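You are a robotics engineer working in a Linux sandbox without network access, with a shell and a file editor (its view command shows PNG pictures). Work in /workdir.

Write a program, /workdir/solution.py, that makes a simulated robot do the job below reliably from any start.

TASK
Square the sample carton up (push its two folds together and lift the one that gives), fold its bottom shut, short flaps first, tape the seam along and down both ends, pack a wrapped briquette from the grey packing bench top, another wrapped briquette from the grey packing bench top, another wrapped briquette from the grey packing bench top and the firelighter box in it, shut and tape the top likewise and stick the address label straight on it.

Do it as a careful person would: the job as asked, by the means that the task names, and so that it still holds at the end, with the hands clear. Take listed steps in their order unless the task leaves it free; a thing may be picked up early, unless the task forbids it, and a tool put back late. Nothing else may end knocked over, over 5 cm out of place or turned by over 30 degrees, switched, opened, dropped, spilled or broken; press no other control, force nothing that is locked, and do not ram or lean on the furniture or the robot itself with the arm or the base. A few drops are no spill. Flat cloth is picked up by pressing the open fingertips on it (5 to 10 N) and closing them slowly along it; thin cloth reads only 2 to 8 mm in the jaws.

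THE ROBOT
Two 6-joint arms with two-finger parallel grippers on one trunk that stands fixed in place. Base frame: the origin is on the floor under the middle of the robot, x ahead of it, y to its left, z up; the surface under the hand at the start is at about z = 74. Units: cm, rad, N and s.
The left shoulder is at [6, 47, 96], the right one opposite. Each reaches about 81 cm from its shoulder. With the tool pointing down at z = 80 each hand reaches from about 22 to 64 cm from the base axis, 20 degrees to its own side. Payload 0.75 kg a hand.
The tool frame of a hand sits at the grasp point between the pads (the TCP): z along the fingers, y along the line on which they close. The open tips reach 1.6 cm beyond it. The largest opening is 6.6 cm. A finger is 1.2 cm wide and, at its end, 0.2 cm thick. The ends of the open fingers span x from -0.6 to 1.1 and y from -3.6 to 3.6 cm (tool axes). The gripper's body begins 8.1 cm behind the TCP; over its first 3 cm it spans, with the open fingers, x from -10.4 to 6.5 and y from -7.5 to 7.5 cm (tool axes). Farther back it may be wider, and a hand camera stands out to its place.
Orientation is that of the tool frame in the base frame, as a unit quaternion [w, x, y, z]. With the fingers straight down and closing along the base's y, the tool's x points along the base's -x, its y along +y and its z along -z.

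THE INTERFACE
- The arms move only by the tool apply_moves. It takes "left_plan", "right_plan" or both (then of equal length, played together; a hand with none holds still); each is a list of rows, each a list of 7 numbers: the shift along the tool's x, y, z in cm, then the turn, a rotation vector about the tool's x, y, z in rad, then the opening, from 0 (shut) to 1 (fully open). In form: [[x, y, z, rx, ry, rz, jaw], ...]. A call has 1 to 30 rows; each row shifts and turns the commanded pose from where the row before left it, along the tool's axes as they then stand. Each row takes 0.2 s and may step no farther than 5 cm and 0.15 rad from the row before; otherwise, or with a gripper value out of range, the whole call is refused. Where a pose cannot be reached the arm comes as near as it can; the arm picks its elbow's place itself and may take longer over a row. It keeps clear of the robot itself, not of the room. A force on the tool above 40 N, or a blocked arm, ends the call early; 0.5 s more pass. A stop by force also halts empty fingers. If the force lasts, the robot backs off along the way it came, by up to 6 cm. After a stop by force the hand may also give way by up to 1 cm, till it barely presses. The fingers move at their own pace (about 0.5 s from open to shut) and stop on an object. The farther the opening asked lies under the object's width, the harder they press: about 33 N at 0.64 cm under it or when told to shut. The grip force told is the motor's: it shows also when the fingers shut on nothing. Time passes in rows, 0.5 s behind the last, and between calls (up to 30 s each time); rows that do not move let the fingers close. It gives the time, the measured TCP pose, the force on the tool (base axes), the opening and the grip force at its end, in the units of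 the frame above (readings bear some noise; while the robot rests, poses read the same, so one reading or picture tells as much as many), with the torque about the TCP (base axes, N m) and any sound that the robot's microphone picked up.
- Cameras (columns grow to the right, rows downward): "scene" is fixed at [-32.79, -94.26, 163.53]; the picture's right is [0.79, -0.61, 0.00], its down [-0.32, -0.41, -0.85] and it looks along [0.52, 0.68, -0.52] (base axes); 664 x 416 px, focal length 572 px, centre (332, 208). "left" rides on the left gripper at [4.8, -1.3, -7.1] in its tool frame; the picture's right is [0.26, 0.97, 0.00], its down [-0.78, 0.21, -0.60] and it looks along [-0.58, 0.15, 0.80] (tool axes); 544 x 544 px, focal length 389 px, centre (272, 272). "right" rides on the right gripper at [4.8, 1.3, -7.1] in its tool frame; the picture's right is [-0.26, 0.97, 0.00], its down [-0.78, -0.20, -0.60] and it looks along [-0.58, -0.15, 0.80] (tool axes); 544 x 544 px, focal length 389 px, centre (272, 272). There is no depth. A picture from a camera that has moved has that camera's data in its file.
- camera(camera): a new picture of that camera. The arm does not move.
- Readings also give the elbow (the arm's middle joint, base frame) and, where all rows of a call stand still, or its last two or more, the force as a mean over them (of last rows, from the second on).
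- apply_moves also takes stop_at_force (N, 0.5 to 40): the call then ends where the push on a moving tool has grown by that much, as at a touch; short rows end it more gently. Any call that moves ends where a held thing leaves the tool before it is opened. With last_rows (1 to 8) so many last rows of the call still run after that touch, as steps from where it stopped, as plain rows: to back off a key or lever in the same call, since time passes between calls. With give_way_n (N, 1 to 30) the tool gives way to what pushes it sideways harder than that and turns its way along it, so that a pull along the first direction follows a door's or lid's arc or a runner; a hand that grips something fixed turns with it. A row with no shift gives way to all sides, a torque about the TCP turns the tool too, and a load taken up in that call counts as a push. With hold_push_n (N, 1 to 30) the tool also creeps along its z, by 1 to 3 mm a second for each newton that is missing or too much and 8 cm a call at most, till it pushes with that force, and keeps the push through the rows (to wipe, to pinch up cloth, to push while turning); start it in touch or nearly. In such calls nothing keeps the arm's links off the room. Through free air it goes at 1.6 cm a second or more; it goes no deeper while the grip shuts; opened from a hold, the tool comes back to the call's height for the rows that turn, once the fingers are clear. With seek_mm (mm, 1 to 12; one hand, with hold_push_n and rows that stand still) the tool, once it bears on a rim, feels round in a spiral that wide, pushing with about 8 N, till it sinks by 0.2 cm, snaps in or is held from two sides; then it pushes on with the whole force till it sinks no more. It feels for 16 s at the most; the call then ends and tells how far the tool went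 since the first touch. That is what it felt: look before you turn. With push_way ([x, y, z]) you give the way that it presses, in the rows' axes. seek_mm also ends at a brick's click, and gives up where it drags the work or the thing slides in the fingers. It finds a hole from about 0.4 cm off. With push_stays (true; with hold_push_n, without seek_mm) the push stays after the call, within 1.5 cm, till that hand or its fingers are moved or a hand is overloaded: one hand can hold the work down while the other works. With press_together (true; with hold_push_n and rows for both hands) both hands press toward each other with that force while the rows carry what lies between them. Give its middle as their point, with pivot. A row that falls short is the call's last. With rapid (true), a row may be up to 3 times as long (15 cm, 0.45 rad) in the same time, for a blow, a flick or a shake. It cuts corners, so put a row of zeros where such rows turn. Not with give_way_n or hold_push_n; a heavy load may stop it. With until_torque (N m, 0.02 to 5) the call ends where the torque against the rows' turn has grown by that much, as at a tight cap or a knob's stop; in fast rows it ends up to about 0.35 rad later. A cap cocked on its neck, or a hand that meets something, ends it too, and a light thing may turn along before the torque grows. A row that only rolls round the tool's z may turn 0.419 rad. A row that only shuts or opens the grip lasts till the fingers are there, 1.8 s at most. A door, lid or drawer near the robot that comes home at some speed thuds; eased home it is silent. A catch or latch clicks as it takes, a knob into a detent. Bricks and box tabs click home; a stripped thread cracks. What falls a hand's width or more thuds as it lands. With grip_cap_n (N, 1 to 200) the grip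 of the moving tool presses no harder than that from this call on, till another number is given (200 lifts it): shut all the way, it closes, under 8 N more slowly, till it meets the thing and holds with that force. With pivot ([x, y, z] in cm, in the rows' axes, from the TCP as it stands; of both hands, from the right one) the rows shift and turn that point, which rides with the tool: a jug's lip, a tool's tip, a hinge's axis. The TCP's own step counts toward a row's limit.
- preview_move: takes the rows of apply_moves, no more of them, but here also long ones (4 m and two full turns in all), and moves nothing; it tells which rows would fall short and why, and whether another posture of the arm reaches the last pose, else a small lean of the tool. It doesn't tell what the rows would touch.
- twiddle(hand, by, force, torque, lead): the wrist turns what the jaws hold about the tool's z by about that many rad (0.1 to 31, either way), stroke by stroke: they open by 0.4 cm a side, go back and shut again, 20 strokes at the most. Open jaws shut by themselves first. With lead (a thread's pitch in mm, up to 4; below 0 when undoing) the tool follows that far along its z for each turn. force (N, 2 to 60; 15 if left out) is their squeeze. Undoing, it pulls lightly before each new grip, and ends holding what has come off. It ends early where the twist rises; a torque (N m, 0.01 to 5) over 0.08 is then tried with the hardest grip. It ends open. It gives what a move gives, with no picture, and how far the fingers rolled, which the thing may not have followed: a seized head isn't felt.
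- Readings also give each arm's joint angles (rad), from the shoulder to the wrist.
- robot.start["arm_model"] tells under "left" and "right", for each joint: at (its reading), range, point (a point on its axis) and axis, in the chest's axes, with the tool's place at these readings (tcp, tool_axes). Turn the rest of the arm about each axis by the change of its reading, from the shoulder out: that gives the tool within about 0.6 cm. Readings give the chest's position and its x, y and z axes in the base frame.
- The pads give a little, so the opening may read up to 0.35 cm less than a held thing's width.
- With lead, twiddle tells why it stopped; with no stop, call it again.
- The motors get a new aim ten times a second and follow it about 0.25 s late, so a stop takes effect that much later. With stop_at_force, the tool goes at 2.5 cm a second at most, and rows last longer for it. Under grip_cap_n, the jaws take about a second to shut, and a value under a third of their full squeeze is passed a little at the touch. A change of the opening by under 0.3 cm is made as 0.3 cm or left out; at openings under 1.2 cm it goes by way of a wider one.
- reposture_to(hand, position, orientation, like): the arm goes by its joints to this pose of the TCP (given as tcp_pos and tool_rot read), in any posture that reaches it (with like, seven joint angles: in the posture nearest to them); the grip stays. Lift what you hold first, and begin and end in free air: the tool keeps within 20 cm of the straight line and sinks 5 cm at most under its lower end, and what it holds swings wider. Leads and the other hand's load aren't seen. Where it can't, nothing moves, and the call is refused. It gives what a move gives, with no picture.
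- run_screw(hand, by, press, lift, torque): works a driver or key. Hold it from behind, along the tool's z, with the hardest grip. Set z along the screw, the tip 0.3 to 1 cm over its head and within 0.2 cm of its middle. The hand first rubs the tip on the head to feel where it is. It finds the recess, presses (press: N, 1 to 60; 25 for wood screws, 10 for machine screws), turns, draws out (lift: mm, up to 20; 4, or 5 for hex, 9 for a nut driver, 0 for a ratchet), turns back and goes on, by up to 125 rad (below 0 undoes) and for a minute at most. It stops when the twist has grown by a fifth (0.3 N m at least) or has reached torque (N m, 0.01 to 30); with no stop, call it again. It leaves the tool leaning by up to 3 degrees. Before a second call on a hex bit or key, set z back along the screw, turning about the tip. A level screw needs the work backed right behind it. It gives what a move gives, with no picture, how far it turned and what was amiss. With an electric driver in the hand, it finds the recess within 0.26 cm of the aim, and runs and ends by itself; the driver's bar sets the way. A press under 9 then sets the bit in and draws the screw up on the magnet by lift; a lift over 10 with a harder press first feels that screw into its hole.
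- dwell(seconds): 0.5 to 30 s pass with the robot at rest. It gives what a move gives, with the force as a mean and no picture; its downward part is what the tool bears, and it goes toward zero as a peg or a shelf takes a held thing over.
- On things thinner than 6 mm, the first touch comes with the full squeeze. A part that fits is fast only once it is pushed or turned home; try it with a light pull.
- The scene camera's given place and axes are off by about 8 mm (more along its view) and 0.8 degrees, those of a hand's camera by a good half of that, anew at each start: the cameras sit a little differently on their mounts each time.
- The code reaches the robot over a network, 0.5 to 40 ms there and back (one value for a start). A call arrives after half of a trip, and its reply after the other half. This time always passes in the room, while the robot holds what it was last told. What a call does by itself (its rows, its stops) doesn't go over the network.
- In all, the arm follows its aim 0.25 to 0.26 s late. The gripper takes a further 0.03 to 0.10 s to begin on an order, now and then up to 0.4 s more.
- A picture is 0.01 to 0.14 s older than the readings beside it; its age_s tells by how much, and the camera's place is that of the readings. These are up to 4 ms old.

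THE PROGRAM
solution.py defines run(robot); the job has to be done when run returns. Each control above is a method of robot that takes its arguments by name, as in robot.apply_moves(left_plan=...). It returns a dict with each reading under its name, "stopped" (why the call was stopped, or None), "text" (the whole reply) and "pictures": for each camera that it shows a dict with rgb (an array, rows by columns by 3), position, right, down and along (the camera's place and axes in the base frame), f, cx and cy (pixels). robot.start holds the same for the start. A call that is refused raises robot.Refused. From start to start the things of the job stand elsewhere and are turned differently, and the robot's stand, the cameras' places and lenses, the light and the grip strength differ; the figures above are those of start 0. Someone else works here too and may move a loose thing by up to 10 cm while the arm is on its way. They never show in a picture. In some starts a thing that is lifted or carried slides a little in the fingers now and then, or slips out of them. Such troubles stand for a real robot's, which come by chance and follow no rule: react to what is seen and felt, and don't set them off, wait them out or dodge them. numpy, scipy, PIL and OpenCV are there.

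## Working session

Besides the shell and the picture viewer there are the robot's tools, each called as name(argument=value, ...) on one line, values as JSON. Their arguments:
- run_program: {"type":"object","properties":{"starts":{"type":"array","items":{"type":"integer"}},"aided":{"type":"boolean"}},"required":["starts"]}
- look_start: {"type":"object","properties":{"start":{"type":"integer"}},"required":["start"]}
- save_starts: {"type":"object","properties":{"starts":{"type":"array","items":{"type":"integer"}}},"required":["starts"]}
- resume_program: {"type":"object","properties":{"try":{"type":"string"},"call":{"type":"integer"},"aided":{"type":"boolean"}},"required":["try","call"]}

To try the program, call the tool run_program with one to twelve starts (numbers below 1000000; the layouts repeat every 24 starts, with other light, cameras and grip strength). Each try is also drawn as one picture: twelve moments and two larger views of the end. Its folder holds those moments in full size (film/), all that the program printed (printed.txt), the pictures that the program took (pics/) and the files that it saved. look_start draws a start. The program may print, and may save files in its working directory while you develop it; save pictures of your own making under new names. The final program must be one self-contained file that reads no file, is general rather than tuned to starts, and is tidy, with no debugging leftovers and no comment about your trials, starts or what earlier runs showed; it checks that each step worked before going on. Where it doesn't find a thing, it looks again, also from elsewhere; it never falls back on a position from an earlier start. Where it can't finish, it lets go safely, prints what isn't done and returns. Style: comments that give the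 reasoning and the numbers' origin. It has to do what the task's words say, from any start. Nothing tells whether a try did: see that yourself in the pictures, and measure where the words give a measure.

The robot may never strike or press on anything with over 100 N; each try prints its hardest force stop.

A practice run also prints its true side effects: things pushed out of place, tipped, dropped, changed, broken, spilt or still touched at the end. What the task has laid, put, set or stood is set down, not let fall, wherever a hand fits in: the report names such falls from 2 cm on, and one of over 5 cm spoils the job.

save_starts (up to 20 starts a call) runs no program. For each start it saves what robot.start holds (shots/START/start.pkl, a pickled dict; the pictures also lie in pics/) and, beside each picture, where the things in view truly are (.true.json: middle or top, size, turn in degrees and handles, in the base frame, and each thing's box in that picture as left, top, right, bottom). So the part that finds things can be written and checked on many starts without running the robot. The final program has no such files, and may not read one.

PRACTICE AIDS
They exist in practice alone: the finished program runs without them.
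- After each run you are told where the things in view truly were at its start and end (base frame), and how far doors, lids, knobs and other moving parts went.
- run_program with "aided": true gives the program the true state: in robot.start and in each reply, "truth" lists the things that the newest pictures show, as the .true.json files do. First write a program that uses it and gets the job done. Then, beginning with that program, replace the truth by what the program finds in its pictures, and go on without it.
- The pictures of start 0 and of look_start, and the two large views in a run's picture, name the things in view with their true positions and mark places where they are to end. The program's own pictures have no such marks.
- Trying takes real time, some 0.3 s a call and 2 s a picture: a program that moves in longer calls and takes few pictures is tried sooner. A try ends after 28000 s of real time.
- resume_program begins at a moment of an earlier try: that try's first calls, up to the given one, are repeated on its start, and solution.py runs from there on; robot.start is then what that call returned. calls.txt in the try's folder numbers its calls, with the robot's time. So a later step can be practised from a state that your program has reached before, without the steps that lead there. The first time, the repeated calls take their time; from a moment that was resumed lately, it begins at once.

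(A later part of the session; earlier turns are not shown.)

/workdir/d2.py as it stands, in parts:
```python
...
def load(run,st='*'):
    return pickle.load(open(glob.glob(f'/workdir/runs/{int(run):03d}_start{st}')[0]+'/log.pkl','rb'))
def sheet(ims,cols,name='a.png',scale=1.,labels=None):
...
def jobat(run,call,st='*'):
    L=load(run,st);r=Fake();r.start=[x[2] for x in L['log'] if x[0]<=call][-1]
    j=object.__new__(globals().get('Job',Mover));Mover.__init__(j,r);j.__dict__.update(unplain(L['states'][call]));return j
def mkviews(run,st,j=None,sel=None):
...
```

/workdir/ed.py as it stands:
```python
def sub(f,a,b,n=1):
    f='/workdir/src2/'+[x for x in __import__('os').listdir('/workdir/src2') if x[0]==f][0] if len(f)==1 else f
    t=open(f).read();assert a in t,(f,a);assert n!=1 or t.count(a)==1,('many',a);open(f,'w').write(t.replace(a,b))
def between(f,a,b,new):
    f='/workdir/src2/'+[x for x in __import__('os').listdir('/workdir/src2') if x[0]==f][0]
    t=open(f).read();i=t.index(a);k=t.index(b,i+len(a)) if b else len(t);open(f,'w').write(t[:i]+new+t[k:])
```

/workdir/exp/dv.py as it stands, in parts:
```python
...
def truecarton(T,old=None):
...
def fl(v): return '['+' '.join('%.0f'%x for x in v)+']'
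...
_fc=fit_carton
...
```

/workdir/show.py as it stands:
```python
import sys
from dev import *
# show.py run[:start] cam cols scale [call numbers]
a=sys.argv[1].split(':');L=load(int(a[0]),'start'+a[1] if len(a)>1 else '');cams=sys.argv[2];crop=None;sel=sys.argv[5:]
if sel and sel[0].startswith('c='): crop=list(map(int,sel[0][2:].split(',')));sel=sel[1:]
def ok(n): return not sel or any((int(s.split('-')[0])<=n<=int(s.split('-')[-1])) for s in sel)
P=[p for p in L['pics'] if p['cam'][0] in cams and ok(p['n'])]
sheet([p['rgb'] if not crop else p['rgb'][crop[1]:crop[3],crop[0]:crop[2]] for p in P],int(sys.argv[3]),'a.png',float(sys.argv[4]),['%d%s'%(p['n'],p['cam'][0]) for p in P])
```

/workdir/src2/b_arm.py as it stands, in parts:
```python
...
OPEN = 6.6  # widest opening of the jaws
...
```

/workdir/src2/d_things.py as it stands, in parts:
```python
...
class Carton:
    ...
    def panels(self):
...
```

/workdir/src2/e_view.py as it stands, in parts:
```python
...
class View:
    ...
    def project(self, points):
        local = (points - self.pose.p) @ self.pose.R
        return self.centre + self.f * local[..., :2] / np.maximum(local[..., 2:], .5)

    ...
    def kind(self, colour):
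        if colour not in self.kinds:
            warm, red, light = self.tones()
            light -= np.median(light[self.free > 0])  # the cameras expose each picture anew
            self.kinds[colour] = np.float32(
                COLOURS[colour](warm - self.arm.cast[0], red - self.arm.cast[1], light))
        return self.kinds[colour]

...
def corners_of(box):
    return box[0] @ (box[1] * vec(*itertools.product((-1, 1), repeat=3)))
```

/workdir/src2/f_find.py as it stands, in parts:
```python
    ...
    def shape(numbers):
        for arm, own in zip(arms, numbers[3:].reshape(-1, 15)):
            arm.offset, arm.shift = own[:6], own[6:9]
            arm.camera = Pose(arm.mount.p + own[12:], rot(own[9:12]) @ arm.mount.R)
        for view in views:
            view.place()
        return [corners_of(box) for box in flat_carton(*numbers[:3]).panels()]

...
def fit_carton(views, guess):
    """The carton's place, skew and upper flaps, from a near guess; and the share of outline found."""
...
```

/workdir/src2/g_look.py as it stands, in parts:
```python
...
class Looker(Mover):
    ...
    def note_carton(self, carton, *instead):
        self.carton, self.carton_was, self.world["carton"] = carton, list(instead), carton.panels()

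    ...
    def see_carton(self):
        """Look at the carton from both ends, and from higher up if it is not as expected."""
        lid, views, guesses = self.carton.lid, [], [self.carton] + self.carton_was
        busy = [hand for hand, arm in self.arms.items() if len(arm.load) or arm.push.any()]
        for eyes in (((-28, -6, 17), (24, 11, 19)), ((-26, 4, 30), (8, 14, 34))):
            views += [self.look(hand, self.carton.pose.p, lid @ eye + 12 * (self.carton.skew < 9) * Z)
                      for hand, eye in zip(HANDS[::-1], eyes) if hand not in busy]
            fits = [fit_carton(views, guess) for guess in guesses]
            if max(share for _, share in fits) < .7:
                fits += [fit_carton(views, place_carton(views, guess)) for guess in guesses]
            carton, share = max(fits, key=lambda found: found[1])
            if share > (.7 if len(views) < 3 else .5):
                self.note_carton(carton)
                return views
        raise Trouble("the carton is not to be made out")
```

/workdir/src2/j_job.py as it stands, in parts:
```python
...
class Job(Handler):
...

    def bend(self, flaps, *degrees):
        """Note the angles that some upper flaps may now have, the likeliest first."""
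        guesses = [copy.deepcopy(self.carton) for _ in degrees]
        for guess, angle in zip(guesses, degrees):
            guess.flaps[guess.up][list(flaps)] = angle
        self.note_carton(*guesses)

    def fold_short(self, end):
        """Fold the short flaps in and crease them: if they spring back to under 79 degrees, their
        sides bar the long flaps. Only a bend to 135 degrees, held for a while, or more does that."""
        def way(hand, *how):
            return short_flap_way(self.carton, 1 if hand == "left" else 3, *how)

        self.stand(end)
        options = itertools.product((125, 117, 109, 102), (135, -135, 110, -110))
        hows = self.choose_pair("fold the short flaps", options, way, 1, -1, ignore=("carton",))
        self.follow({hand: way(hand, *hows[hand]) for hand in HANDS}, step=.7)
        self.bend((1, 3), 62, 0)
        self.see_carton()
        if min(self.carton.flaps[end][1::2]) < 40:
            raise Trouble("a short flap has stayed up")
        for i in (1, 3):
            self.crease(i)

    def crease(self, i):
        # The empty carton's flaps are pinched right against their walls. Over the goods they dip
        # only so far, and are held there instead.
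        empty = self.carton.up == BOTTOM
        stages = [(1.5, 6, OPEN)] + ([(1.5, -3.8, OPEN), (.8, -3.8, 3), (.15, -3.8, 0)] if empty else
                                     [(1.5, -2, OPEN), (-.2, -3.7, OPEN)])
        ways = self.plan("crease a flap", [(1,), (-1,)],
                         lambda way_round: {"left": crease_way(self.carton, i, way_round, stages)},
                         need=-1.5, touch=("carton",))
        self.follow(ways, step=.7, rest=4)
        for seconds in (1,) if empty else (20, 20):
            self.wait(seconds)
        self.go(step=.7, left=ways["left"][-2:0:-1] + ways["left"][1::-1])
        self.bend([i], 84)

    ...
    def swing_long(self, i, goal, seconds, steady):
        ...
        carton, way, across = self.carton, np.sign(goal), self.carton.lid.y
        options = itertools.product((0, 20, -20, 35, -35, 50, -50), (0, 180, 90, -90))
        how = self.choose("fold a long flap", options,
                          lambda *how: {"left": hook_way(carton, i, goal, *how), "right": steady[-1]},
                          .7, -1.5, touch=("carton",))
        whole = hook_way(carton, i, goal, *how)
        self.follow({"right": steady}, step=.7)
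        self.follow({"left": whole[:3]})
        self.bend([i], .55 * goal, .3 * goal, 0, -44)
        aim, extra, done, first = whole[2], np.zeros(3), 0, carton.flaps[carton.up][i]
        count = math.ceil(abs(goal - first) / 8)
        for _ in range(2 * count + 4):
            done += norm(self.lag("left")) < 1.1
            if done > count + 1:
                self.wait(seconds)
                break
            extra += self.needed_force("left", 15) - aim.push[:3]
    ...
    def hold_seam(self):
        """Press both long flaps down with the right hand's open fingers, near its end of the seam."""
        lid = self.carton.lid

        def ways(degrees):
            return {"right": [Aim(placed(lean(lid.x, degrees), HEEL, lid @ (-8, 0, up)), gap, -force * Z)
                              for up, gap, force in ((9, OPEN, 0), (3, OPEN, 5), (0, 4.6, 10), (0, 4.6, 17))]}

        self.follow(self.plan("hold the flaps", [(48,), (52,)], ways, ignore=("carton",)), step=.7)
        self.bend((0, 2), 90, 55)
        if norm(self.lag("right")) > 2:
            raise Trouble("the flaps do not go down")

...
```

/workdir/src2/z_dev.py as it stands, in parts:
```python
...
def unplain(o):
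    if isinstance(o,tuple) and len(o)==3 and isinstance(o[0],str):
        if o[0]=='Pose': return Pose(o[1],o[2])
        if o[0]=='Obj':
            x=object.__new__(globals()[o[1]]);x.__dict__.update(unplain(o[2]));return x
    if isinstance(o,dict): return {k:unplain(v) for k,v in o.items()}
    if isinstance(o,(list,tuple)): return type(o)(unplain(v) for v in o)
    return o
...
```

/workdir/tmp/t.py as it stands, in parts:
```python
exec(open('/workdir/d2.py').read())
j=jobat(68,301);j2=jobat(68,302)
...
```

resume_program(try="068_start27", call=463, aided=true)

```text
start 27: the program ran to its end; ended at 1141 s after 55 calls; force stops 0; side effects: none; picture: runs/069_start27/film.png
truly, at the start (base frame, cm): wrapped briquette middle [29.9, -13.8, 75.9], turned -15.0 degrees; sample carton inside top [34.6, 29.6, 81.8], turned -78.0 degrees; wrapped briquette middle [27.6, -25.0, 75.9], turned -136.0 degrees; wrapped briquette middle [26.5, -3.2, 75.9], turned -23.0 degrees; firelighter box middle [40.0, -24.5, 75.5], turned -141.0 degrees; address label middle [47.0, -10.4, 81.5], turned -53.0 degrees; sample carton front bottom flap middle [30.3, 28.6, 74.2], turned to 0.0 degrees (shut 90.0, open 0.0); sample carton back bottom flap middle [33.5, 14.0, 75.1], turned to 0.0 degrees (shut 90.0, open 0.0); sample carton left bottom flap middle [29.9, 32.1, 74.8], turned to 0.0 degrees (shut 90.0, open 0.0); sample carton back wall middle [42.2, 15.9, 75.1], turned to 178.0 degrees (shut 90.0, open 0.0); sample carton left wall middle [38.2, 34.0, 74.8], turned to 2.0 degrees (shut 90.0, open 0.0); sample carton right bottom flap middle [34.6, 10.6, 74.4], turned to -0.0 degrees (shut 90.0, open 0.0); sample carton front top flap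 middle [47.6, 32.5, 74.2], turned to 0.0 degrees (shut 90.0, open 0.0); sample carton left top flap middle [46.5, 35.8, 74.8], turned to 0.0 degrees (shut 90.0, open 0.0); sample carton back top flap middle [50.8, 17.8, 75.1], turned to 0.0 degrees (shut 90.0, open 0.0); label feeder middle [49.1, -8.8, 77.7], turned -53.0 degrees
truly, at the end (base frame, cm): sample carton middle [43.3, 17.8, 79.2], turned -111.0 degrees; wrapped briquette middle [38.7, 28.4, 76.6], turned -14.0 degrees; wrapped briquette middle [37.4, 24.2, 76.6], turned -19.0 degrees; firelighter box middle [33.6, 14.3, 76.2], turned 158.0 degrees; address label middle [47.0, -10.4, 81.5], turned -53.0 degrees; sample carton right top flap middle [33.0, 12.7, 86.5], turned to 46.9 degrees (shut 90.0, open 0.0); sample carton left top flap middle [39.0, 27.9, 85.9], turned to 58.3 degrees (shut 90.0, open 0.0); sample carton right wall middle [32.0, 10.1, 79.2], turned to 88.9 degrees (shut 90.0, open 0.0); sample carton back top flap middle [29.0, 23.2, 88.1], turned to 1.0 degrees (shut 90.0, open 0.0); sample carton left wall middle [40.2, 30.9, 79.2], turned to 88.9 degrees (shut 90.0, open 0.0); sample carton front top flap middle [46.1, 16.7, 86.6], turned to -52.1 degrees (shut 90.0, open 0.0); red tape gun middle [38.7, 53.3, 76.9], turned 16.0 degrees; label feeder middle [49.1, -8.8, 77.7], turned -53.0 degrees; sample carton back wall middle [28.9, 23.2, 79.2], turned to 91.1 degrees (shut 90.0, open 0.0); sample carton left bottom flap middle [38.8, 27.3, 74.6], turned to 89.9 degrees (shut 90.0, open 0.0); carton leaflet middle [68.6, 29.7, 87.3], turned -85.0 degrees
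truly, parts that move: sample carton front bottom flap turns from 90 (shut) to 0 (open) degrees: 0 at the start, 0 to 90.5 on the way, 90.2 at the end; sample carton back bottom flap turns from 90 (shut) to 0 (open) degrees: 0 at the start, 0 to 90.7 on the way, 90.1 at the end; sample carton left bottom flap turns from 90 (shut) to 0 (open) degrees: 0 at the start, 0 to 97.1 on the way, 89.9 at the end; sample carton back wall turns from 90 (shut) to 0 (open) degrees: 178 at the start, 91 to 178 on the way, 91.1 at the end; sample carton left wall turns from 90 (shut) to 0 (open) degrees: 2 at the start, 2 to 89 on the way, 88.9 at the end; sample carton right bottom flap turns from 90 (shut) to 0 (open) degrees: -0 at the start, -0 to 97.7 on the way, 89.9 at the end; sample carton front top flap turns from 90 (shut) to 0 (open) degrees: 0 at the start, -92.4 to 1.1 on the way, -52.1 at the end; sample carton left top flap turns from 90 (shut) to 0 (open) degrees: 0 at the start, 0 to 58.4 on the way, 58.3 at the end
== 12 fold the top's short flaps @463 t=1022.8
  #469 carton [36.5 22.7 68.5] 89 [-51 2 1 -2] sh 0.82 err [-0.1 -0.4 0.0 -0.2] true 89 [-52 0 1 -2]
  #480 carton [36.6 22.8 67.9] 89 [-52 1 1 -1] sh 0.70 err [-0.1 -0.5 0.0 -0.4] true 89 [-52 56 1 44]
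Trying to fold the top's short flaps: a short flap has stayed up.
#481 reposture left [ 0.    0.01  0.    0.01 -0.   -0.    0.  ]
#482 reposture right [ 0.    0.02  0.    0.01 -0.    0.    0.  ]
  #494 carton [36.6 22.8 67.9] 89 [-51 5 1 -1] sh 0.72 err [-0.1 -0.4 0.0 -0.4] true 89 [-52 56 1 44]
#495 reposture left [ 0.    0.01  0.    0.01 -0.   -0.    0.  ]
#496 reposture right [ 0.    0.02  0.    0.01 -0.    0.    0.  ]
  #505 carton [36.0 20.1 68.3] 89 [-52 5 1 -1] sh 0.76 err [-0.1 -0.4 0.0 -0.1] true 89 [-52 56 1 44]
  #516 carton [35.9 20.1 68.3] 89 [-52 0 1 -2] sh 0.71 err [-0.2 -0.4 0.0 -0.1] true 89 [-52 58 1 47]
Trying to fold the top's short flaps: a short flap has stayed up.
#517 reposture left [ 0.    0.01  0.    0.01 -0.   -0.    0.  ]
#518 reposture right [ 0.    0.02  0.    0.01 -0.   -0.    0.  ]
GAVE UP
```

```bash
cd /workdir && cat src2/e_view.py && sed -n '/^def fit_carton/,/^def [a-z_]*(/p;/^def place_carton/,/^$/p' src2/f_find.py; ./py show.py 69 left,right 2 1 470-480
```

```text
# ----------------------------------------------------------------------------------------------
# Pictures: colour classes, a coarse search from above, and a fine fit of outlines
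# ----------------------------------------------------------------------------------------------

# Corners of a finger as its own camera sees it (tool frame, y outward from the pad).
FINGER_OUTLINE = vec((-.4, 0, 1.7), (.9, 0, 1.7), (.9, .4, 1.7), (3.2, .4, -4.3), (3.2, 3, -4.3),
                     (3.2, 4.5, -7), (-3, 4.5, -9), (-3, .3, -4.3), (-3, .3, -9), (3, .3, -7.5))
RING = np.array([heading(a) for a in range(0, 360, 20)])


def ramp(value, low, high):
    return np.clip((value - low) / (high - low), 0, 1)


# Colour classes, from the logarithms of red over blue (warm), of red over green (red) and of the
# brightness (light), each counted from the grey bench's. Ratios do not change with shade or
# exposure. Warm and red measure 0.55 and 0.2 on card, 1.3 and 0.45 on tape, 1.7 and 0.75 on the
# firelighter box, 1.1 and 1.0 on the gun's plastic.
COLOURS = {
    "warmth": lambda warm, red, light: warm + red,
    "warm": lambda warm, red, light: ramp(warm, .2, .42),
    "pale": lambda warm, red, light: ramp(warm, .42, .2),
    "card": lambda warm, red, light: ramp(warm, .2, .42) * ramp(warm, 1.1, .85),
    "orange": lambda warm, red, light: ramp(warm, .8, 1.05) * ramp(warm - red, .3, .5),
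    "red": lambda warm, red, light: ramp(red, .3, .7) * ramp(warm - red, .65, .35),
    "solid": lambda warm, red, light: np.minimum(ramp(warm, .15, .45) + ramp(light, .1, -1.5), 1),
    "light": lambda warm, red, light: np.clip(light, -1, 1.2),
}


class View:
    """A picture from a hand's camera, and which part of it the robot itself leaves free."""

    def __init__(self, picture, arm, q, gap, other):
        self.arm, self.q, self.gap, self.other = arm, q, gap, other
        self.f, self.centre = picture["f"], vec(picture["cx"], picture["cy"]) - .5
        self.rgb = cv2.GaussianBlur(picture["rgb"].astype(np.float32), (0, 0), .7)
        self.kinds = {}
        self.place()
        self.mask()

    def place(self):
        self.pose = self.arm.tool(self.q) @ self.arm.camera

    def mask(self, load=True):
        hidden = np.zeros(self.rgb.shape[:2], np.uint8)
        parts = [self.arm.tool(self.q) @ ((FINGER_OUTLINE + self.gap / 2 * Y) * vec(1, side, 1))
                 for side in (1, -1)]
        for centre, radius in zip(self.other[0][0, :None if load else ARM], self.other[1] + .6):
            if (centre - self.pose.p) @ self.pose.z > radius + .5:
                parts.append(Pose(centre, axes(centre - self.pose.p, self.pose.x)) @ (radius * RING))
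        for part in parts:
            cv2.fillConvexPoly(hidden, cv2.convexHull(self.project(part).astype(np.int32)), 1)
        self.free = 1 - cv2.dilate(hidden, np.ones((17, 17), np.uint8))

    def project(self, points):
        local = (points - self.pose.p) @ self.pose.R
        return self.centre + self.f * local[..., :2] / np.maximum(local[..., 2:], .5)

    def sees(self, point):
        column, row = self.project(point).astype(int)
        return 0 <= min(row, column) and max(row, column) < len(self.free) and self.free[row, column]

    def tones(self):
        red, green, blue = np.log(self.rgb + 6).transpose(2, 0, 1)  # 6 tames the grain in the dark
        return np.array([red - blue, red - green, green])

    def kind(self, colour):
        if colour not in self.kinds:
            warm, red, light = self.tones()
            light -= np.median(light[self.free > 0])  # the cameras expose each picture anew
            self.kinds[colour] = np.float32(
                COLOURS[colour](warm - self.arm.cast[0], red - self.arm.cast[1], light))
        return self.kinds[colour]

    def sample(self, colour, pixels):
        """The colour class at a 2-d array of pixels, and whether they are free."""
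        pixels = np.float32(pixels)
        return (cv2.remap(self.kind(colour), pixels, None, cv2.INTER_LINEAR),
                cv2.remap(self.free, pixels, None, cv2.INTER_NEAREST) > 0)

    def outline(self, solids, colour, reach):
        """Look, within `reach` pixels of the outline of convex solids, for where a colour ends.

        Gives points of the outline as mixes of the solids' corners, their outward normals, the
        edge's place along these, and the number of points at which it was looked for.
        """
        corners, first, mixes, normals = self.project(np.vstack(solids)), 0, [], []
        covered = np.zeros_like(self.free)
        for solid in solids:
            own = np.float32(corners[first:first + len(solid)])
            a = first + cv2.convexHull(own, returnPoints=False)[:, 0]
            b, first = np.roll(a, -1), first + len(solid)
            cv2.fillConvexPoly(covered, np.int32(corners[a].round()), 1)
            if ((solid - self.pose.p) @ self.pose.z).min() > 1:
                ends = np.r_[0, np.cumsum(norm(corners[b] - corners[a]))]
                k, t = np.divmod(np.interp(np.arange(4, ends[-1], 8), ends, range(len(ends))), 1)
                a, b, pick = a[k.astype(int)], b[k.astype(int)], np.eye(len(corners))
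                mixes += list(pick[a] + t[:, None] * (pick[b] - pick[a]))
                normals += list(unit(corners[b] - corners[a])[:, ::-1] * (1, -1))
        mixes, normals = np.array(mixes + [np.zeros(len(corners))]), vec(*normals, (0, 0))
        steps = np.arange(-reach - 3, reach + 3.1, .5)
        lines = (mixes @ corners)[:, None] + steps[:, None] * normals[:, None]
        value, free = self.sample(colour, lines)
        inside = cv2.remap(covered, np.float32(lines), None, cv2.INTER_NEAREST)
        sought = (free[:, abs(steps) <= 3].all(1) & ~inside[:, abs(steps - 4) <= 2].any(1)
                  & ((mixes @ np.vstack(solids))[:, 0] > 18.5))  # the robot's plate hides the rest
        drop = -gaussian_filter1d(value, 2, order=1) * minimum_filter1d(free, 13)
        best = (drop * (1 - .4 * abs(steps) / reach)).argmax(1)
        found = sought & (drop.max(1) > .06)  # a sharp, full step drops by 0.2
        places = (lines[np.arange(len(best)), best] * normals).sum(1)
        return mixes[found], normals[found], places[found], sought.sum()


def fit(views, shape, colour, guess, spread, reaches=(24, 16, 10, 6, 4)):
    """Fit the numbers of shape(numbers), a list of convex solids, to its outlines in the views.

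    Gauss-Newton with Cauchy weights; `spread` tells how far each number may be from its guess.
    Also gives the share of the outline that was found in place, and the numbers' uncertainty.
    """
    moved, each = np.zeros(len(guess)), np.eye(len(guess))
    for reach in reaches:
        solids = shape(guess + moved * spread)
        edges = [view.outline(solids, colour, reach) for view in views]

        def misses(change):
            corners = np.vstack(shape(guess + (moved + change) * spread))
            return np.concatenate([(view.project(mixes @ corners) * normals).sum(1) - places
                                   for view, (mixes, normals, places, _) in zip(views, edges)])

        miss, step = misses(0), 0 * moved
        slopes = np.column_stack([(misses(.01 * e) - miss) / .01 for e in each])
        for width in np.linspace(reach, reach / 5, 8):
            # Neighbouring points err alike, so each counts as good to a few pixels only.
            weighted = slopes.T / (1 + ((miss + slopes @ step) / width) ** 2) / (1 + reach / 3) ** 2
            spreads = np.linalg.inv(weighted @ slopes + each)
            step = -spreads @ (weighted @ miss + moved)
        moved = moved + step
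    share = (abs(misses(0)) < 2).sum() / (10 + sum(edge[3] for edge in edges))
    return guess + moved * spread, share, spread * np.sqrt(np.diag(spreads))


# The bench as a map with cells of 0.5 cm.
CELL = .5
MAP = np.stack(np.meshgrid(np.arange(10, 85, CELL), np.arange(-70, 95, CELL), 0, indexing="ij"),
               -1)[:, :, 0]


def from_above(views, colour, z, unseen=.25):
    """The map of a colour class at height z, each cell mainly from the nearest camera."""
    total, weight = unseen * 1e-9, 1e-9
    for view in views:
        value, free = view.sample(colour, view.project(MAP + z * Z))
        near = free * (MAP[..., 0] > 18) * (30 / norm(MAP + z * Z - view.pose.p)) ** 12
        total, weight = total + near * value, weight + near
    return np.float32(total / weight)


def search(layers, bearings, allowed=1.0):
    """Where a pattern fits best. Gives its score (1 at most), place and bearing.

    Each layer is a map and a pattern(u, v), which is 1 where the map should be high, -1 where
    it should be low and else 0, in the thing's own axes.
    """
    u, v = np.meshgrid(*[np.arange(-26, 26.1, CELL)] * 2, indexing="ij")
    best = (-9, MAP[0, 0], 0)
    for b in bearings:
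        score = 0
        for plan, pattern in layers:
            signs = pattern(u * cos(b) + v * sin(b), v * cos(b) - u * sin(b))
            kernel = (signs > 0) / (signs > 0).sum() - (signs < 0) / (signs < 0).sum()
            score = score + cv2.filter2D(plan, -1, np.float32(kernel)) * allowed / len(layers)
        if score.max() > best[0]:
            best = score.max(), MAP[np.unravel_index(score.argmax(), score.shape)], b
    return best


def patch(half_u, half_v, rim, at=(0, 0), rounded=0.0):
    """The pattern of a rectangle, grown by `rounded`, within a rim of another colour."""
    def pattern(u, v):
        out = np.hypot(np.maximum(abs(u - at[0]) - half_u, 0), np.maximum(abs(v - at[1]) - half_v, 0))
        return 2 * (out <= rounded) - (out < rounded + rim)
    return pattern


def corners_of(box):
    return box[0] @ (box[1] * vec(*itertools.product((-1, 1), repeat=3)))
def fit_carton(views, guess):
    """The carton's place, skew and upper flaps, from a near guess; and the share of outline found."""
    def carton(numbers):
        new = guess.moved(vec(*numbers[:2], 0), numbers[2]).skewed(guess.skew + numbers[3])
        if new.up:
            new.flaps[new.up] += numbers[4:]
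        return new

    loose = np.where(guess.flaps[guess.up or TOP] == 90, .1, (15, 8, 15, 8))  # 90 is held shut
    skew = .1 if guess.skew < 3 or guess.up == TOP else 3 if guess.up else 10
    numbers, share, _ = fit(views, lambda n: [corners_of(box) for box in carton(n).panels()], "warm",
                            np.zeros(8), np.r_[2, 2, 8, skew, loose])
    numbers[4:] *= loose > 1
    return carton(numbers), share


def place_carton(views, guess):
def place_carton(views, guess):
    """Shift and turn a guess, by up to 14 cm and 40 degrees, till most of it looks like card."""
    shifts = vec(*itertools.product(np.arange(-14, 15), np.arange(-14, 15), [0]))
    best = -1, guess
    for degrees in range(-40, 41, 5):
        points = guess.moved(0, degrees).points()[None] + shifts[:, None]
        seen = [view.sample("warm", view.project(points)) for view in views]
        score = sum(np.where(free, value, .8).mean(1) for value, free in seen)
        if score.max() > best[0]:
            best = score.max(), guess.moved(shifts[score.argmax()], degrees)
    return best[1]
```

View /workdir/tmp/a.png

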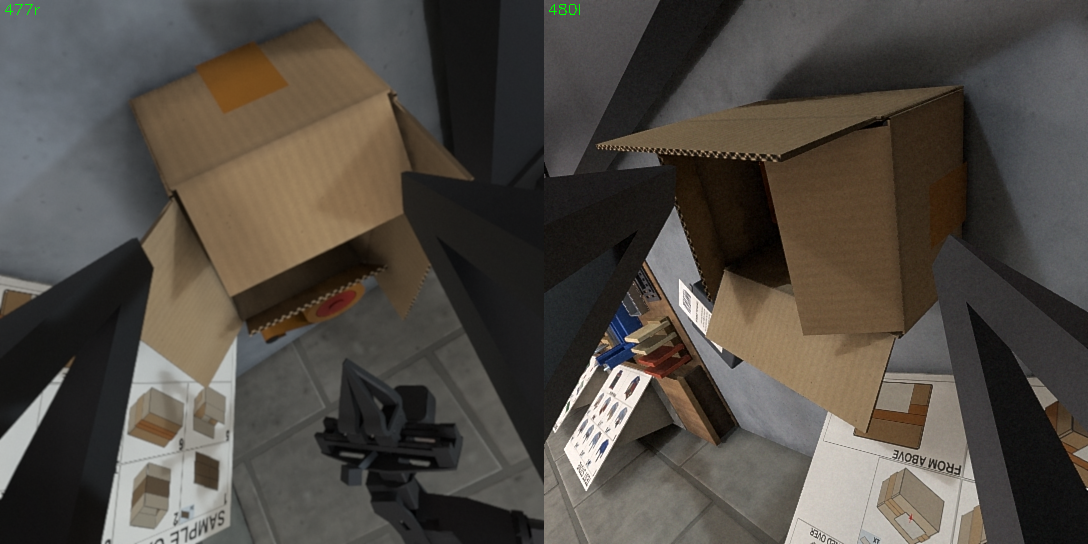

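```bash
cd /workdir && cat > tmp/e1.py <<'EOF'
exec(open('/workdir/ed.py').read())
sub('f','def place_carton(','''def swing_flaps(views, guess):
    """Swing each upper flap to where the carton covers most card and least else in the views."""
    carton = copy.deepcopy(guess)
    worths = [view.free * (view.kind("card") - 3 * view.kind("pale")) for view in views]

    def worth(i, degrees):
        carton.flaps[carton.up][i] = degrees
        solids = [corners_of(box) for box in carton.panels()]
        # A flap in full view sweeps some 300 pixels a degree; a hidden one stays as guessed.
        return (sum(each[view.covered(solids) > 0].sum() for view, each in zip(views, worths))
                - 40 * abs(degrees - guess.flaps[carton.up][i]))

    for i in (0, 2, 1, 3, 0, 2) if carton.up else ():
        angles = [guess.flaps[carton.up][i], *range(-60 if i % 2 == 0 else -12, 85, 6)]
        carton.flaps[carton.up][i] = max(angles, key=functools.partial(worth, i))
    return carton


def place_carton(''')
sub('e','''    def outline(self, solids, colour, reach):''','''    def covered(self, solids):
        """The pixels that convex solids cover."""
        pixels = np.zeros(self.rgb.shape[:2], np.uint8)
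        for solid in solids:
            cv2.fillConvexPoly(pixels, cv2.convexHull(np.int32(self.project(solid).round())), 1)
        return pixels

    def outline(self, solids, colour, reach):''')
sub('e','''        hidden = np.zeros(self.rgb.shape[:2], np.uint8)
''','')
sub('e','''        for part in parts:
            cv2.fillConvexPoly(hidden, cv2.convexHull(self.project(part).astype(np.int32)), 1)
        self.free = 1 - cv2.dilate(hidden, np.ones((17, 17), np.uint8))''','''        self.free = 1 - cv2.dilate(self.covered(parts), np.ones((17, 17), np.uint8))''')
sub('e','''        covered = np.zeros_like(self.free)
''','')
sub('e','''            cv2.fillConvexPoly(covered, np.int32(corners[a].round()), 1)
''','')
sub('e','cv2.remap(covered, ','cv2.remap(self.covered(solids), ')
EOF
python3 tmp/e1.py; cat > tmp/cf.py <<'EOF'
exec(open('/workdir/d2.py').read())
import re,time
for a in sys.argv[1:]:
    run,_,st=a.partition(':');st=st or '*'
    d=glob.glob(f'/workdir/runs/{int(run):03d}_start{st}')[0];L=load(run,st)
    for n in map(int,re.findall(r'#(\d+) carton',open(d+'/printed.txt').read())):
        j=jobat(run,n,st);V=mkviews(run,st,j,lambda p:n-7<p['n']<=n)[-2:];acc={}
        if len(V)==2 and V[0].arm is V[1].arm: V=V[1:]
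        for v in V:
            for t in v.truth or []: acc[t['name'].replace('sample carton ','')]=t
        g=unplain(L['states'][V[0].n])['carton']
        if not g.up: continue
        T=truecarton(acc,g);t=time.time()
        c1,s1=_fc(V,g);c2=swing_flaps(V,c1);c3,s3=_fc(V,c2)
        g0=copy.deepcopy(g);g0.flaps[g.up][:]=0;d1,_=_fc(V,g0);d3,s4=_fc(V,swing_flaps(V,d1))
        print(run,n,len(V),'T',fl(T.flaps[g.up]),'g',fl(g.flaps[g.up]),'fit',fl(c1.flaps[g.up]),'%.2f'%s1,'sw',fl(c3.flaps[g.up]),'%.2f'%s3,'from0',fl(d3.flaps[g.up]),'%.2f'%s4,'%.1fs'%(time.time()-t))
EOF
./py tmp/cf.py 63 66 67 69
```

```text
63 127 2 T [1 0 0 0] g [0 0 0 0] fit [1 2 0 -2] 0.85 sw [1 2 0 -2] 0.85 from0 [1 2 0 -2] 0.85 1.1s
63 137 2 T [-2 55 -2 52] g [0 62 1 62] fit [-3 57 -1 62] 0.70 sw [-3 57 -1 53] 0.76 from0 [-3 57 -1 53] 0.76 1.2s
63 153 2 T [-1 97 -1 98] g [-2 84 -1 84] fit [-2 84 -1 84] 0.79 sw [-2 85 -1 84] 0.79 from0 [-2 66 -1 66] 0.79 1.2s
63 174 2 T [-1 97 30 98] g [-2 84 51 84] fit [-0 84 55 84] 0.60 sw [0 84 30 85] 0.75 from0 [0 66 30 73] 0.76 1.1s
63 182 2 T [-1 97 30 98] g [-1 84 30 84] fit [-2 84 30 85] 0.75 sw [-2 84 30 85] 0.76 from0 [-2 66 30 61] 0.83 1.1s
66 153 2 T [-1 97 -1 98] g [-2 84 -1 84] fit [-2 84 -1 84] 0.80 sw [-2 85 -1 84] 0.80 from0 [-2 66 -1 66] 0.81 1.1s
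66 177 2 T [53 97 -1 98] g [51 84 -1 84] fit [53 85 -0 84] 0.72 sw [53 84 -0 84] 0.72 from0 [53 80 -0 76] 0.71 1.2s
66 202 2 T [53 97 53 98] g [53 85 51 84] fit [56 85 54 84] 0.71 sw [58 85 54 84] 0.71 from0 [58 81 54 68] 0.71 1.1s
66 208 2 T [53 97 53 98] g [54 85 53 84] fit [53 81 53 83] 0.78 sw [53 81 53 83] 0.78 from0 [53 81 53 65] 0.77 1.1s
66 213 1 T [91 97 91 98] g [90 90 90 90] fit [90 90 90 90] 0.80 sw [90 90 90 90] 0.81 from0 [-0 80 51 0] 0.75 0.9s
66 242 2 T [91 98 91 98] g [90 90 90 90] fit [90 90 90 90] 0.89 sw [90 90 90 90] 0.89 from0 [43 66 6 78] 0.73 1.1s
66 245 1 T [91 98 91 98] g [90 90 90 90] fit [90 90 90 90] 0.89 sw [90 90 90 90] 0.89 from0 [43 66 7 81] 0.74 1.0s
66 270 1 T [91 97 91 98] g [90 90 90 90] fit [90 90 90 90] 0.83 sw [90 90 90 90] 0.83 from0 [27 54 12 20] 0.29 1.0s
67 208 2 T [53 97 53 98] g [54 85 53 84] fit [54 85 53 84] 0.79 sw [54 86 53 84] 0.79 from0 [54 82 53 65] 0.81 1.3s
67 244 1 T [91 97 91 98] g [90 84 90 83] fit [90 85 90 83] 0.89 sw [90 85 90 82] 0.87 from0 [44 66 7 84] 0.74 1.0s
67 247 1 T [91 97 91 98] g [90 84 90 83] fit [90 85 90 83] 0.88 sw [90 84 90 83] 0.88 from0 [43 66 7 82] 0.73 1.0s
67 281 2 T [91 97 91 98] g [90 85 90 83] fit [90 85 90 83] 0.76 sw [90 85 90 83] 0.76 from0 [39 79 90 64] 0.75 1.2s
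67 287 2 T [91 97 91 98] g [90 83 90 81] fit [90 81 90 83] 0.85 sw [90 81 90 83] 0.85 from0 [42 81 89 84] 0.80 1.2s
67 300 2 T [1 0 2 -0] g [0 0 0 0] fit [2 -0 -0 -2] 0.77 sw [2 -0 -1 -2] 0.77 from0 [2 -0 -1 -2] 0.77 1.2s
67 339 2 T [1 0 -1 -0] g [-47 -1 -47 -2] fit [-63 1 -30 -0] 0.52 sw [1 0 -1 -4] 0.75 from0 [1 0 -1 -4] 0.77 1.2s
69 469 2 T [-52 0 1 -2] g [-51 2 2 -2] fit [-52 2 1 -2] 0.80 sw [-52 3 1 -2] 0.84 from0 [-52 3 1 -2] 0.84 1.2s
69 480 2 T [-52 56 1 44] g [-51 62 1 62] fit [-52 47 1 62] 0.70 sw [-51 47 1 45] 0.78 from0 [-51 47 1 45] 0.78 1.2s
69 494 2 T [-52 56 1 44] g [-52 1 1 -1] fit [-50 4 1 -2] 0.73 sw [-50 53 1 32] 0.79 from0 [-50 53 1 32] 0.79 1.1s
69 505 2 T [-52 56 1 44] g [-51 5 1 -1] fit [-52 5 1 -1] 0.75 sw [-52 5 1 45] 0.79 from0 [-52 -15 1 45] 0.75 1.2s
69 516 2 T [-52 58 1 47] g [-52 62 1 62] fit [-51 43 1 62] 0.71 sw [-51 43 1 48] 0.79 from0 [-51 43 1 48] 0.77 1.2s
```

```bash
cd /workdir && cat > tmp/e1.py <<'EOF'
exec(open('/workdir/ed.py').read())
sub('g','''            fits = [fit_carton(views, guess) for guess in guesses]
            if max(share for _, share in fits) < .7:
                fits += [fit_carton(views, place_carton(views, guess)) for guess in guesses]
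''','''            fits = [refit(guess) for guess in guesses]
            if max(share for _, share in fits) < .7:
                fits += [refit(place_carton(views, guess)) for guess in guesses]
''')
sub('g','''        for eyes in (((-28, -6, 17)''','''
        def refit(guess):
            return fit_carton(views, swing_flaps(views, fit_carton(views, guess)[0]))

        for eyes in (((-28, -6, 17)''')
between('j','    def bend(self','    def fold_short','''    def bend(self, flaps, degrees):
        """Note the angle that some upper flaps should now have."""
        carton = copy.deepcopy(self.carton)
        carton.flaps[carton.up][list(flaps)] = degrees
        self.note_carton(carton)

''')
sub('j','self.bend((1, 3), 62, 0)','self.bend((1, 3), 54)')
sub('j','self.bend([i], .55 * goal, .3 * goal, 0, -44)','self.bend([i], .58 * goal)')
sub('j','self.bend((0, 2), 90, 55)','self.bend((0, 2), 90)')
sub('j','[1::2]) < 40:','[1::2]) < 30:')
sub('j','''        stages = [(1.5, 6, OPEN)] + ([(1.5, -3.8, OPEN), (.8, -3.8, 3), (.15, -3.8, 0)] if empty else
                                     [(1.5, -2, OPEN), (-.2, -3.7, OPEN)])''','''        stages = [(.5, 7, OPEN), (.5, 3.5, OPEN), (1.5, 1.5, OPEN)]
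        stages += ([(1.5, -3.8, OPEN), (.8, -3.8, 3), (.15, -3.8, 0)] if empty else
                   [(1.5, -2, OPEN), (-.2, -3.7, OPEN)])''')
EOF
python3 tmp/e1.py; ./m 68 463
```

```text
(no output)
```

resume_program(try="068_start27", call=463, aided=true)

```text
start 27: the program ran to its end; ended at 1714 s after 277 calls; force stops 0; side effects: order carton front top is still touched; picture: runs/070_start27/film.png
truly, at the start (base frame, cm): wrapped briquette middle [29.9, -13.8, 75.9], turned -15.0 degrees; sample carton inside top [34.6, 29.6, 81.8], turned -78.0 degrees; wrapped briquette middle [27.6, -25.0, 75.9], turned -136.0 degrees; wrapped briquette middle [26.5, -3.2, 75.9], turned -23.0 degrees; firelighter box middle [40.0, -24.5, 75.5], turned -141.0 degrees; address label middle [47.0, -10.4, 81.5], turned -53.0 degrees; sample carton front bottom flap middle [30.3, 28.6, 74.2], turned to 0.0 degrees (shut 90.0, open 0.0); sample carton back bottom flap middle [33.5, 14.0, 75.1], turned to 0.0 degrees (shut 90.0, open 0.0); sample carton left bottom flap middle [29.9, 32.1, 74.8], turned to 0.0 degrees (shut 90.0, open 0.0); sample carton back wall middle [42.2, 15.9, 75.1], turned to 178.0 degrees (shut 90.0, open 0.0); sample carton left wall middle [38.2, 34.0, 74.8], turned to 2.0 degrees (shut 90.0, open 0.0); sample carton right bottom flap middle [34.6, 10.6, 74.4], turned to -0.0 degrees (shut 90.0, open 0.0); sample carton front top flap middle [47.6, 32.5, 74.2], turned to 0.0 degrees (shut 90.0, open 0.0); sample carton left top flap middle [46.5, 35.8, 74.8], turned to 0.0 degrees (shut 90.0, open 0.0); sample carton back top flap middle [50.8, 17.8, 75.1], turned to 0.0 degrees (shut 90.0, open 0.0); label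 feeder middle [49.1, -8.8, 77.7], turned -53.0 degrees
truly, at the end (base frame, cm): sample carton middle [34.5, 6.0, 100.3], turned -79.0 degrees; address label middle [47.0, -10.4, 81.5], turned -53.0 degrees; sample carton front top flap middle [28.3, 5.0, 100.6], turned to 90.2 degrees (shut 90.0, open 0.0); sample carton right wall middle [31.9, -7.1, 103.0], turned to 89.9 degrees (shut 90.0, open 0.0); sample carton back top flap middle [23.9, 0.4, 96.2], turned to 89.9 degrees (shut 90.0, open 0.0); sample carton front bottom flap middle [36.5, 2.3, 95.5], turned to 89.9 degrees (shut 90.0, open 0.0); sample carton left top flap middle [25.3, 8.2, 93.5], turned to 89.9 degrees (shut 90.0, open 0.0); sample carton back wall middle [26.0, -3.3, 91.4], turned to 90.1 degrees (shut 90.0, open 0.0); sample carton left wall middle [28.5, 9.8, 88.7], turned to 89.9 degrees (shut 90.0, open 0.0); label feeder middle [49.1, -8.8, 77.7], turned -53.0 degrees; red tape gun middle [39.0, 53.2, 76.9], turned 15.0 degrees
truly, parts that move: sample carton front bottom flap turns from 90 (shut) to 0 (open) degrees: 0 at the start, 0 to 90.3 on the way, 89.9 at the end; sample carton back bottom flap turns from 90 (shut) to 0 (open) degrees: 0 at the start, 0 to 89.9 on the way, 89.9 at the end; sample carton left bottom flap turns from 90 (shut) to 0 (open) degrees: 0 at the start, 0 to 89.9 on the way, 89.7 at the end; sample carton back wall turns from 90 (shut) to 0 (open) degrees: 178 at the start, 90.1 to 178 on the way, 90.1 at the end; sample carton left wall turns from 90 (shut) to 0 (open) degrees: 2 at the start, 2 to 89.9 on the way, 89.9 at the end; sample carton right bottom flap turns from 90 (shut) to 0 (open) degrees: -0 at the start, -0 to 90 on the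 way, 89.7 at the end; sample carton front top flap turns from 90 (shut) to 0 (open) degrees: 0 at the start, -82 to 90.3 on the way, 90.2 at the end; sample carton left top flap turns from 90 (shut) to 0 (open) degrees: 0 at the start, 0 to 136.4 on the way, 89.9 at the end
.0 -0.2] true 90 [52 87 53 87]
  #629 tape gun [30.3 48.7 15.6] err [0.1 -0.4 -0.4]
   in hand [0.8 0.3 0.4] [0.0 -1.7 1.0]
#645 l [ 39.2  35.4 104. ] d [-0.1  0.2 -0.5] r2.4 F [ 2. -2. -4.] g 2.18  {'heard': 'rip, rip, rip'}
#647 l [43.2 48.1 90.4] d [-0.4 -1.3  0. ] r6.6 F [-1.  0.  4.] g 2.18  {'heard': 'rip'}
#649 l [41.9 44.  92.4] d [-0.1 -0.5  0.4] r9.5 F [2. 2. 0.] g 2.45  {'heard': 'rip'}
#650 l [41.7 43.3 93.1] d [-0.1 -0.4  0.6] r9.5 F [2. 1. 1.] g 2.45  {'heard': 'rip'}
#655 l [40.5 39.4 95.5] d [ 0.1 -0.3  1.2] r11.2 F [3. 2. 6.] g 2.5  {'heard': 'rip'}
#657 l [ 43.3  48.5 106.6] d [-0.1  0.  -0.2] r0.4 F [ 2.  0. -7.] g 2.3  {'heard': 'rip, rip, snap'}
  #662 carton [35.4 20.2 72.6] 89 [90 85 90 102] sh 0.76 err [-0.1 -0.5 0.0 -0.5] true 90 [90 90 90 90]
== 15 tape the top @662 t=1537.0
  #665 carton [35.4 20.2 72.6] 89 [90 85 90 102] sh 0.74 err [-0.2 -0.4 0.0 -0.5] true 90 [90 90 90 90]
   in hand [1.1 0.2 1.1] [0.0 -3.6 0.7]
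Trying to tape the top: the left arm finds no clear way.
#673 reposture left [ 0.    0.    0.    0.01  0.   -0.    0.  ]
#674 reposture right [ 0.    0.02  0.    0.01 -0.    0.    0.  ]
  #686 carton [35.4 20.2 72.7] 89 [90 85 90 102] sh 0.72 err [-0.1 -0.4 0.0 -0.4] true 90 [90 90 90 90]
  #689 tape gun [30.7 48.8 15.3] err [0.1 -0.4 0.3]
   in hand [0.6 0.4 -0.4] [0.0 -0.1 1.3]
#705 l [27.3 -4.1 95. ] d [ 0.2  0.3 -0.9] r1.3 F [-2. -8. -7.] g 2.21  {'heard': 'rip, snap, rip'}
#706 l [ 31.2   8.6 104.6] d [ 0.1  0.1 -0.2] r1.5 F [ 0. -5. -5.] g 2.18  {'heard': 'rip'}
#707 l [ 36.3  25.  103.7] d [-0.1  0.  -0.1] r1.0 F [ 2. -3.  1.] g 2.18  {'heard': 'rip, rip, rip, rip'}
#708 l [ 41.9  43.  100.3] d [-0.1  0.1 -0.2] r1.1 F [-2. -0. -2.] g 2.18  {'heard': 'rip, rip'}
#709 l [43.4 47.8 90.3] d [-0.4 -1.5  0.1] r6.5 F [-1.  0.  3.] g 2.18  {'heard': 'rip'}
#710 l [43.4 47.8 86.7] d [-0.4 -1.5  0.3] r9.1 F [-1. -0.  6.] g 2.38  {'heard': 'rip'}
#711 l [42.1 43.7 92.2] d [-0.2 -0.6  0.5] r10.1 F [1. 1. 0.] g 2.41  {'heard': 'rip'}
#716 l [41.  40.  94.8] d [-0.  -0.4  1. ] r11.3 F [2. 1. 4.] g 2.5  {'heard': 'rip'}
#719 l [ 43.5  48.2 106.4] d [-0.2 -0.1 -0.1] r0.4 F [ 0.  0. -8.] g 2.25  {'heard': 'rip, rip, snap'}
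  #738 carton [35.4 20.2 72.7] 89 [90 85 90 102] sh 0.05 err [5.0 18.8 -16.7 -28.3] true 90 [90 90 90 90] TILT 0.51
Trying to tape the top: the carton is not to be made out.
#739 reposture left [ 0.    0.01  0.    0.01 -0.   -0.    0.  ]
#740 reposture right [ 0.    0.02  0.    0.01 -0.    0.    0.  ]
GAVE UP
```

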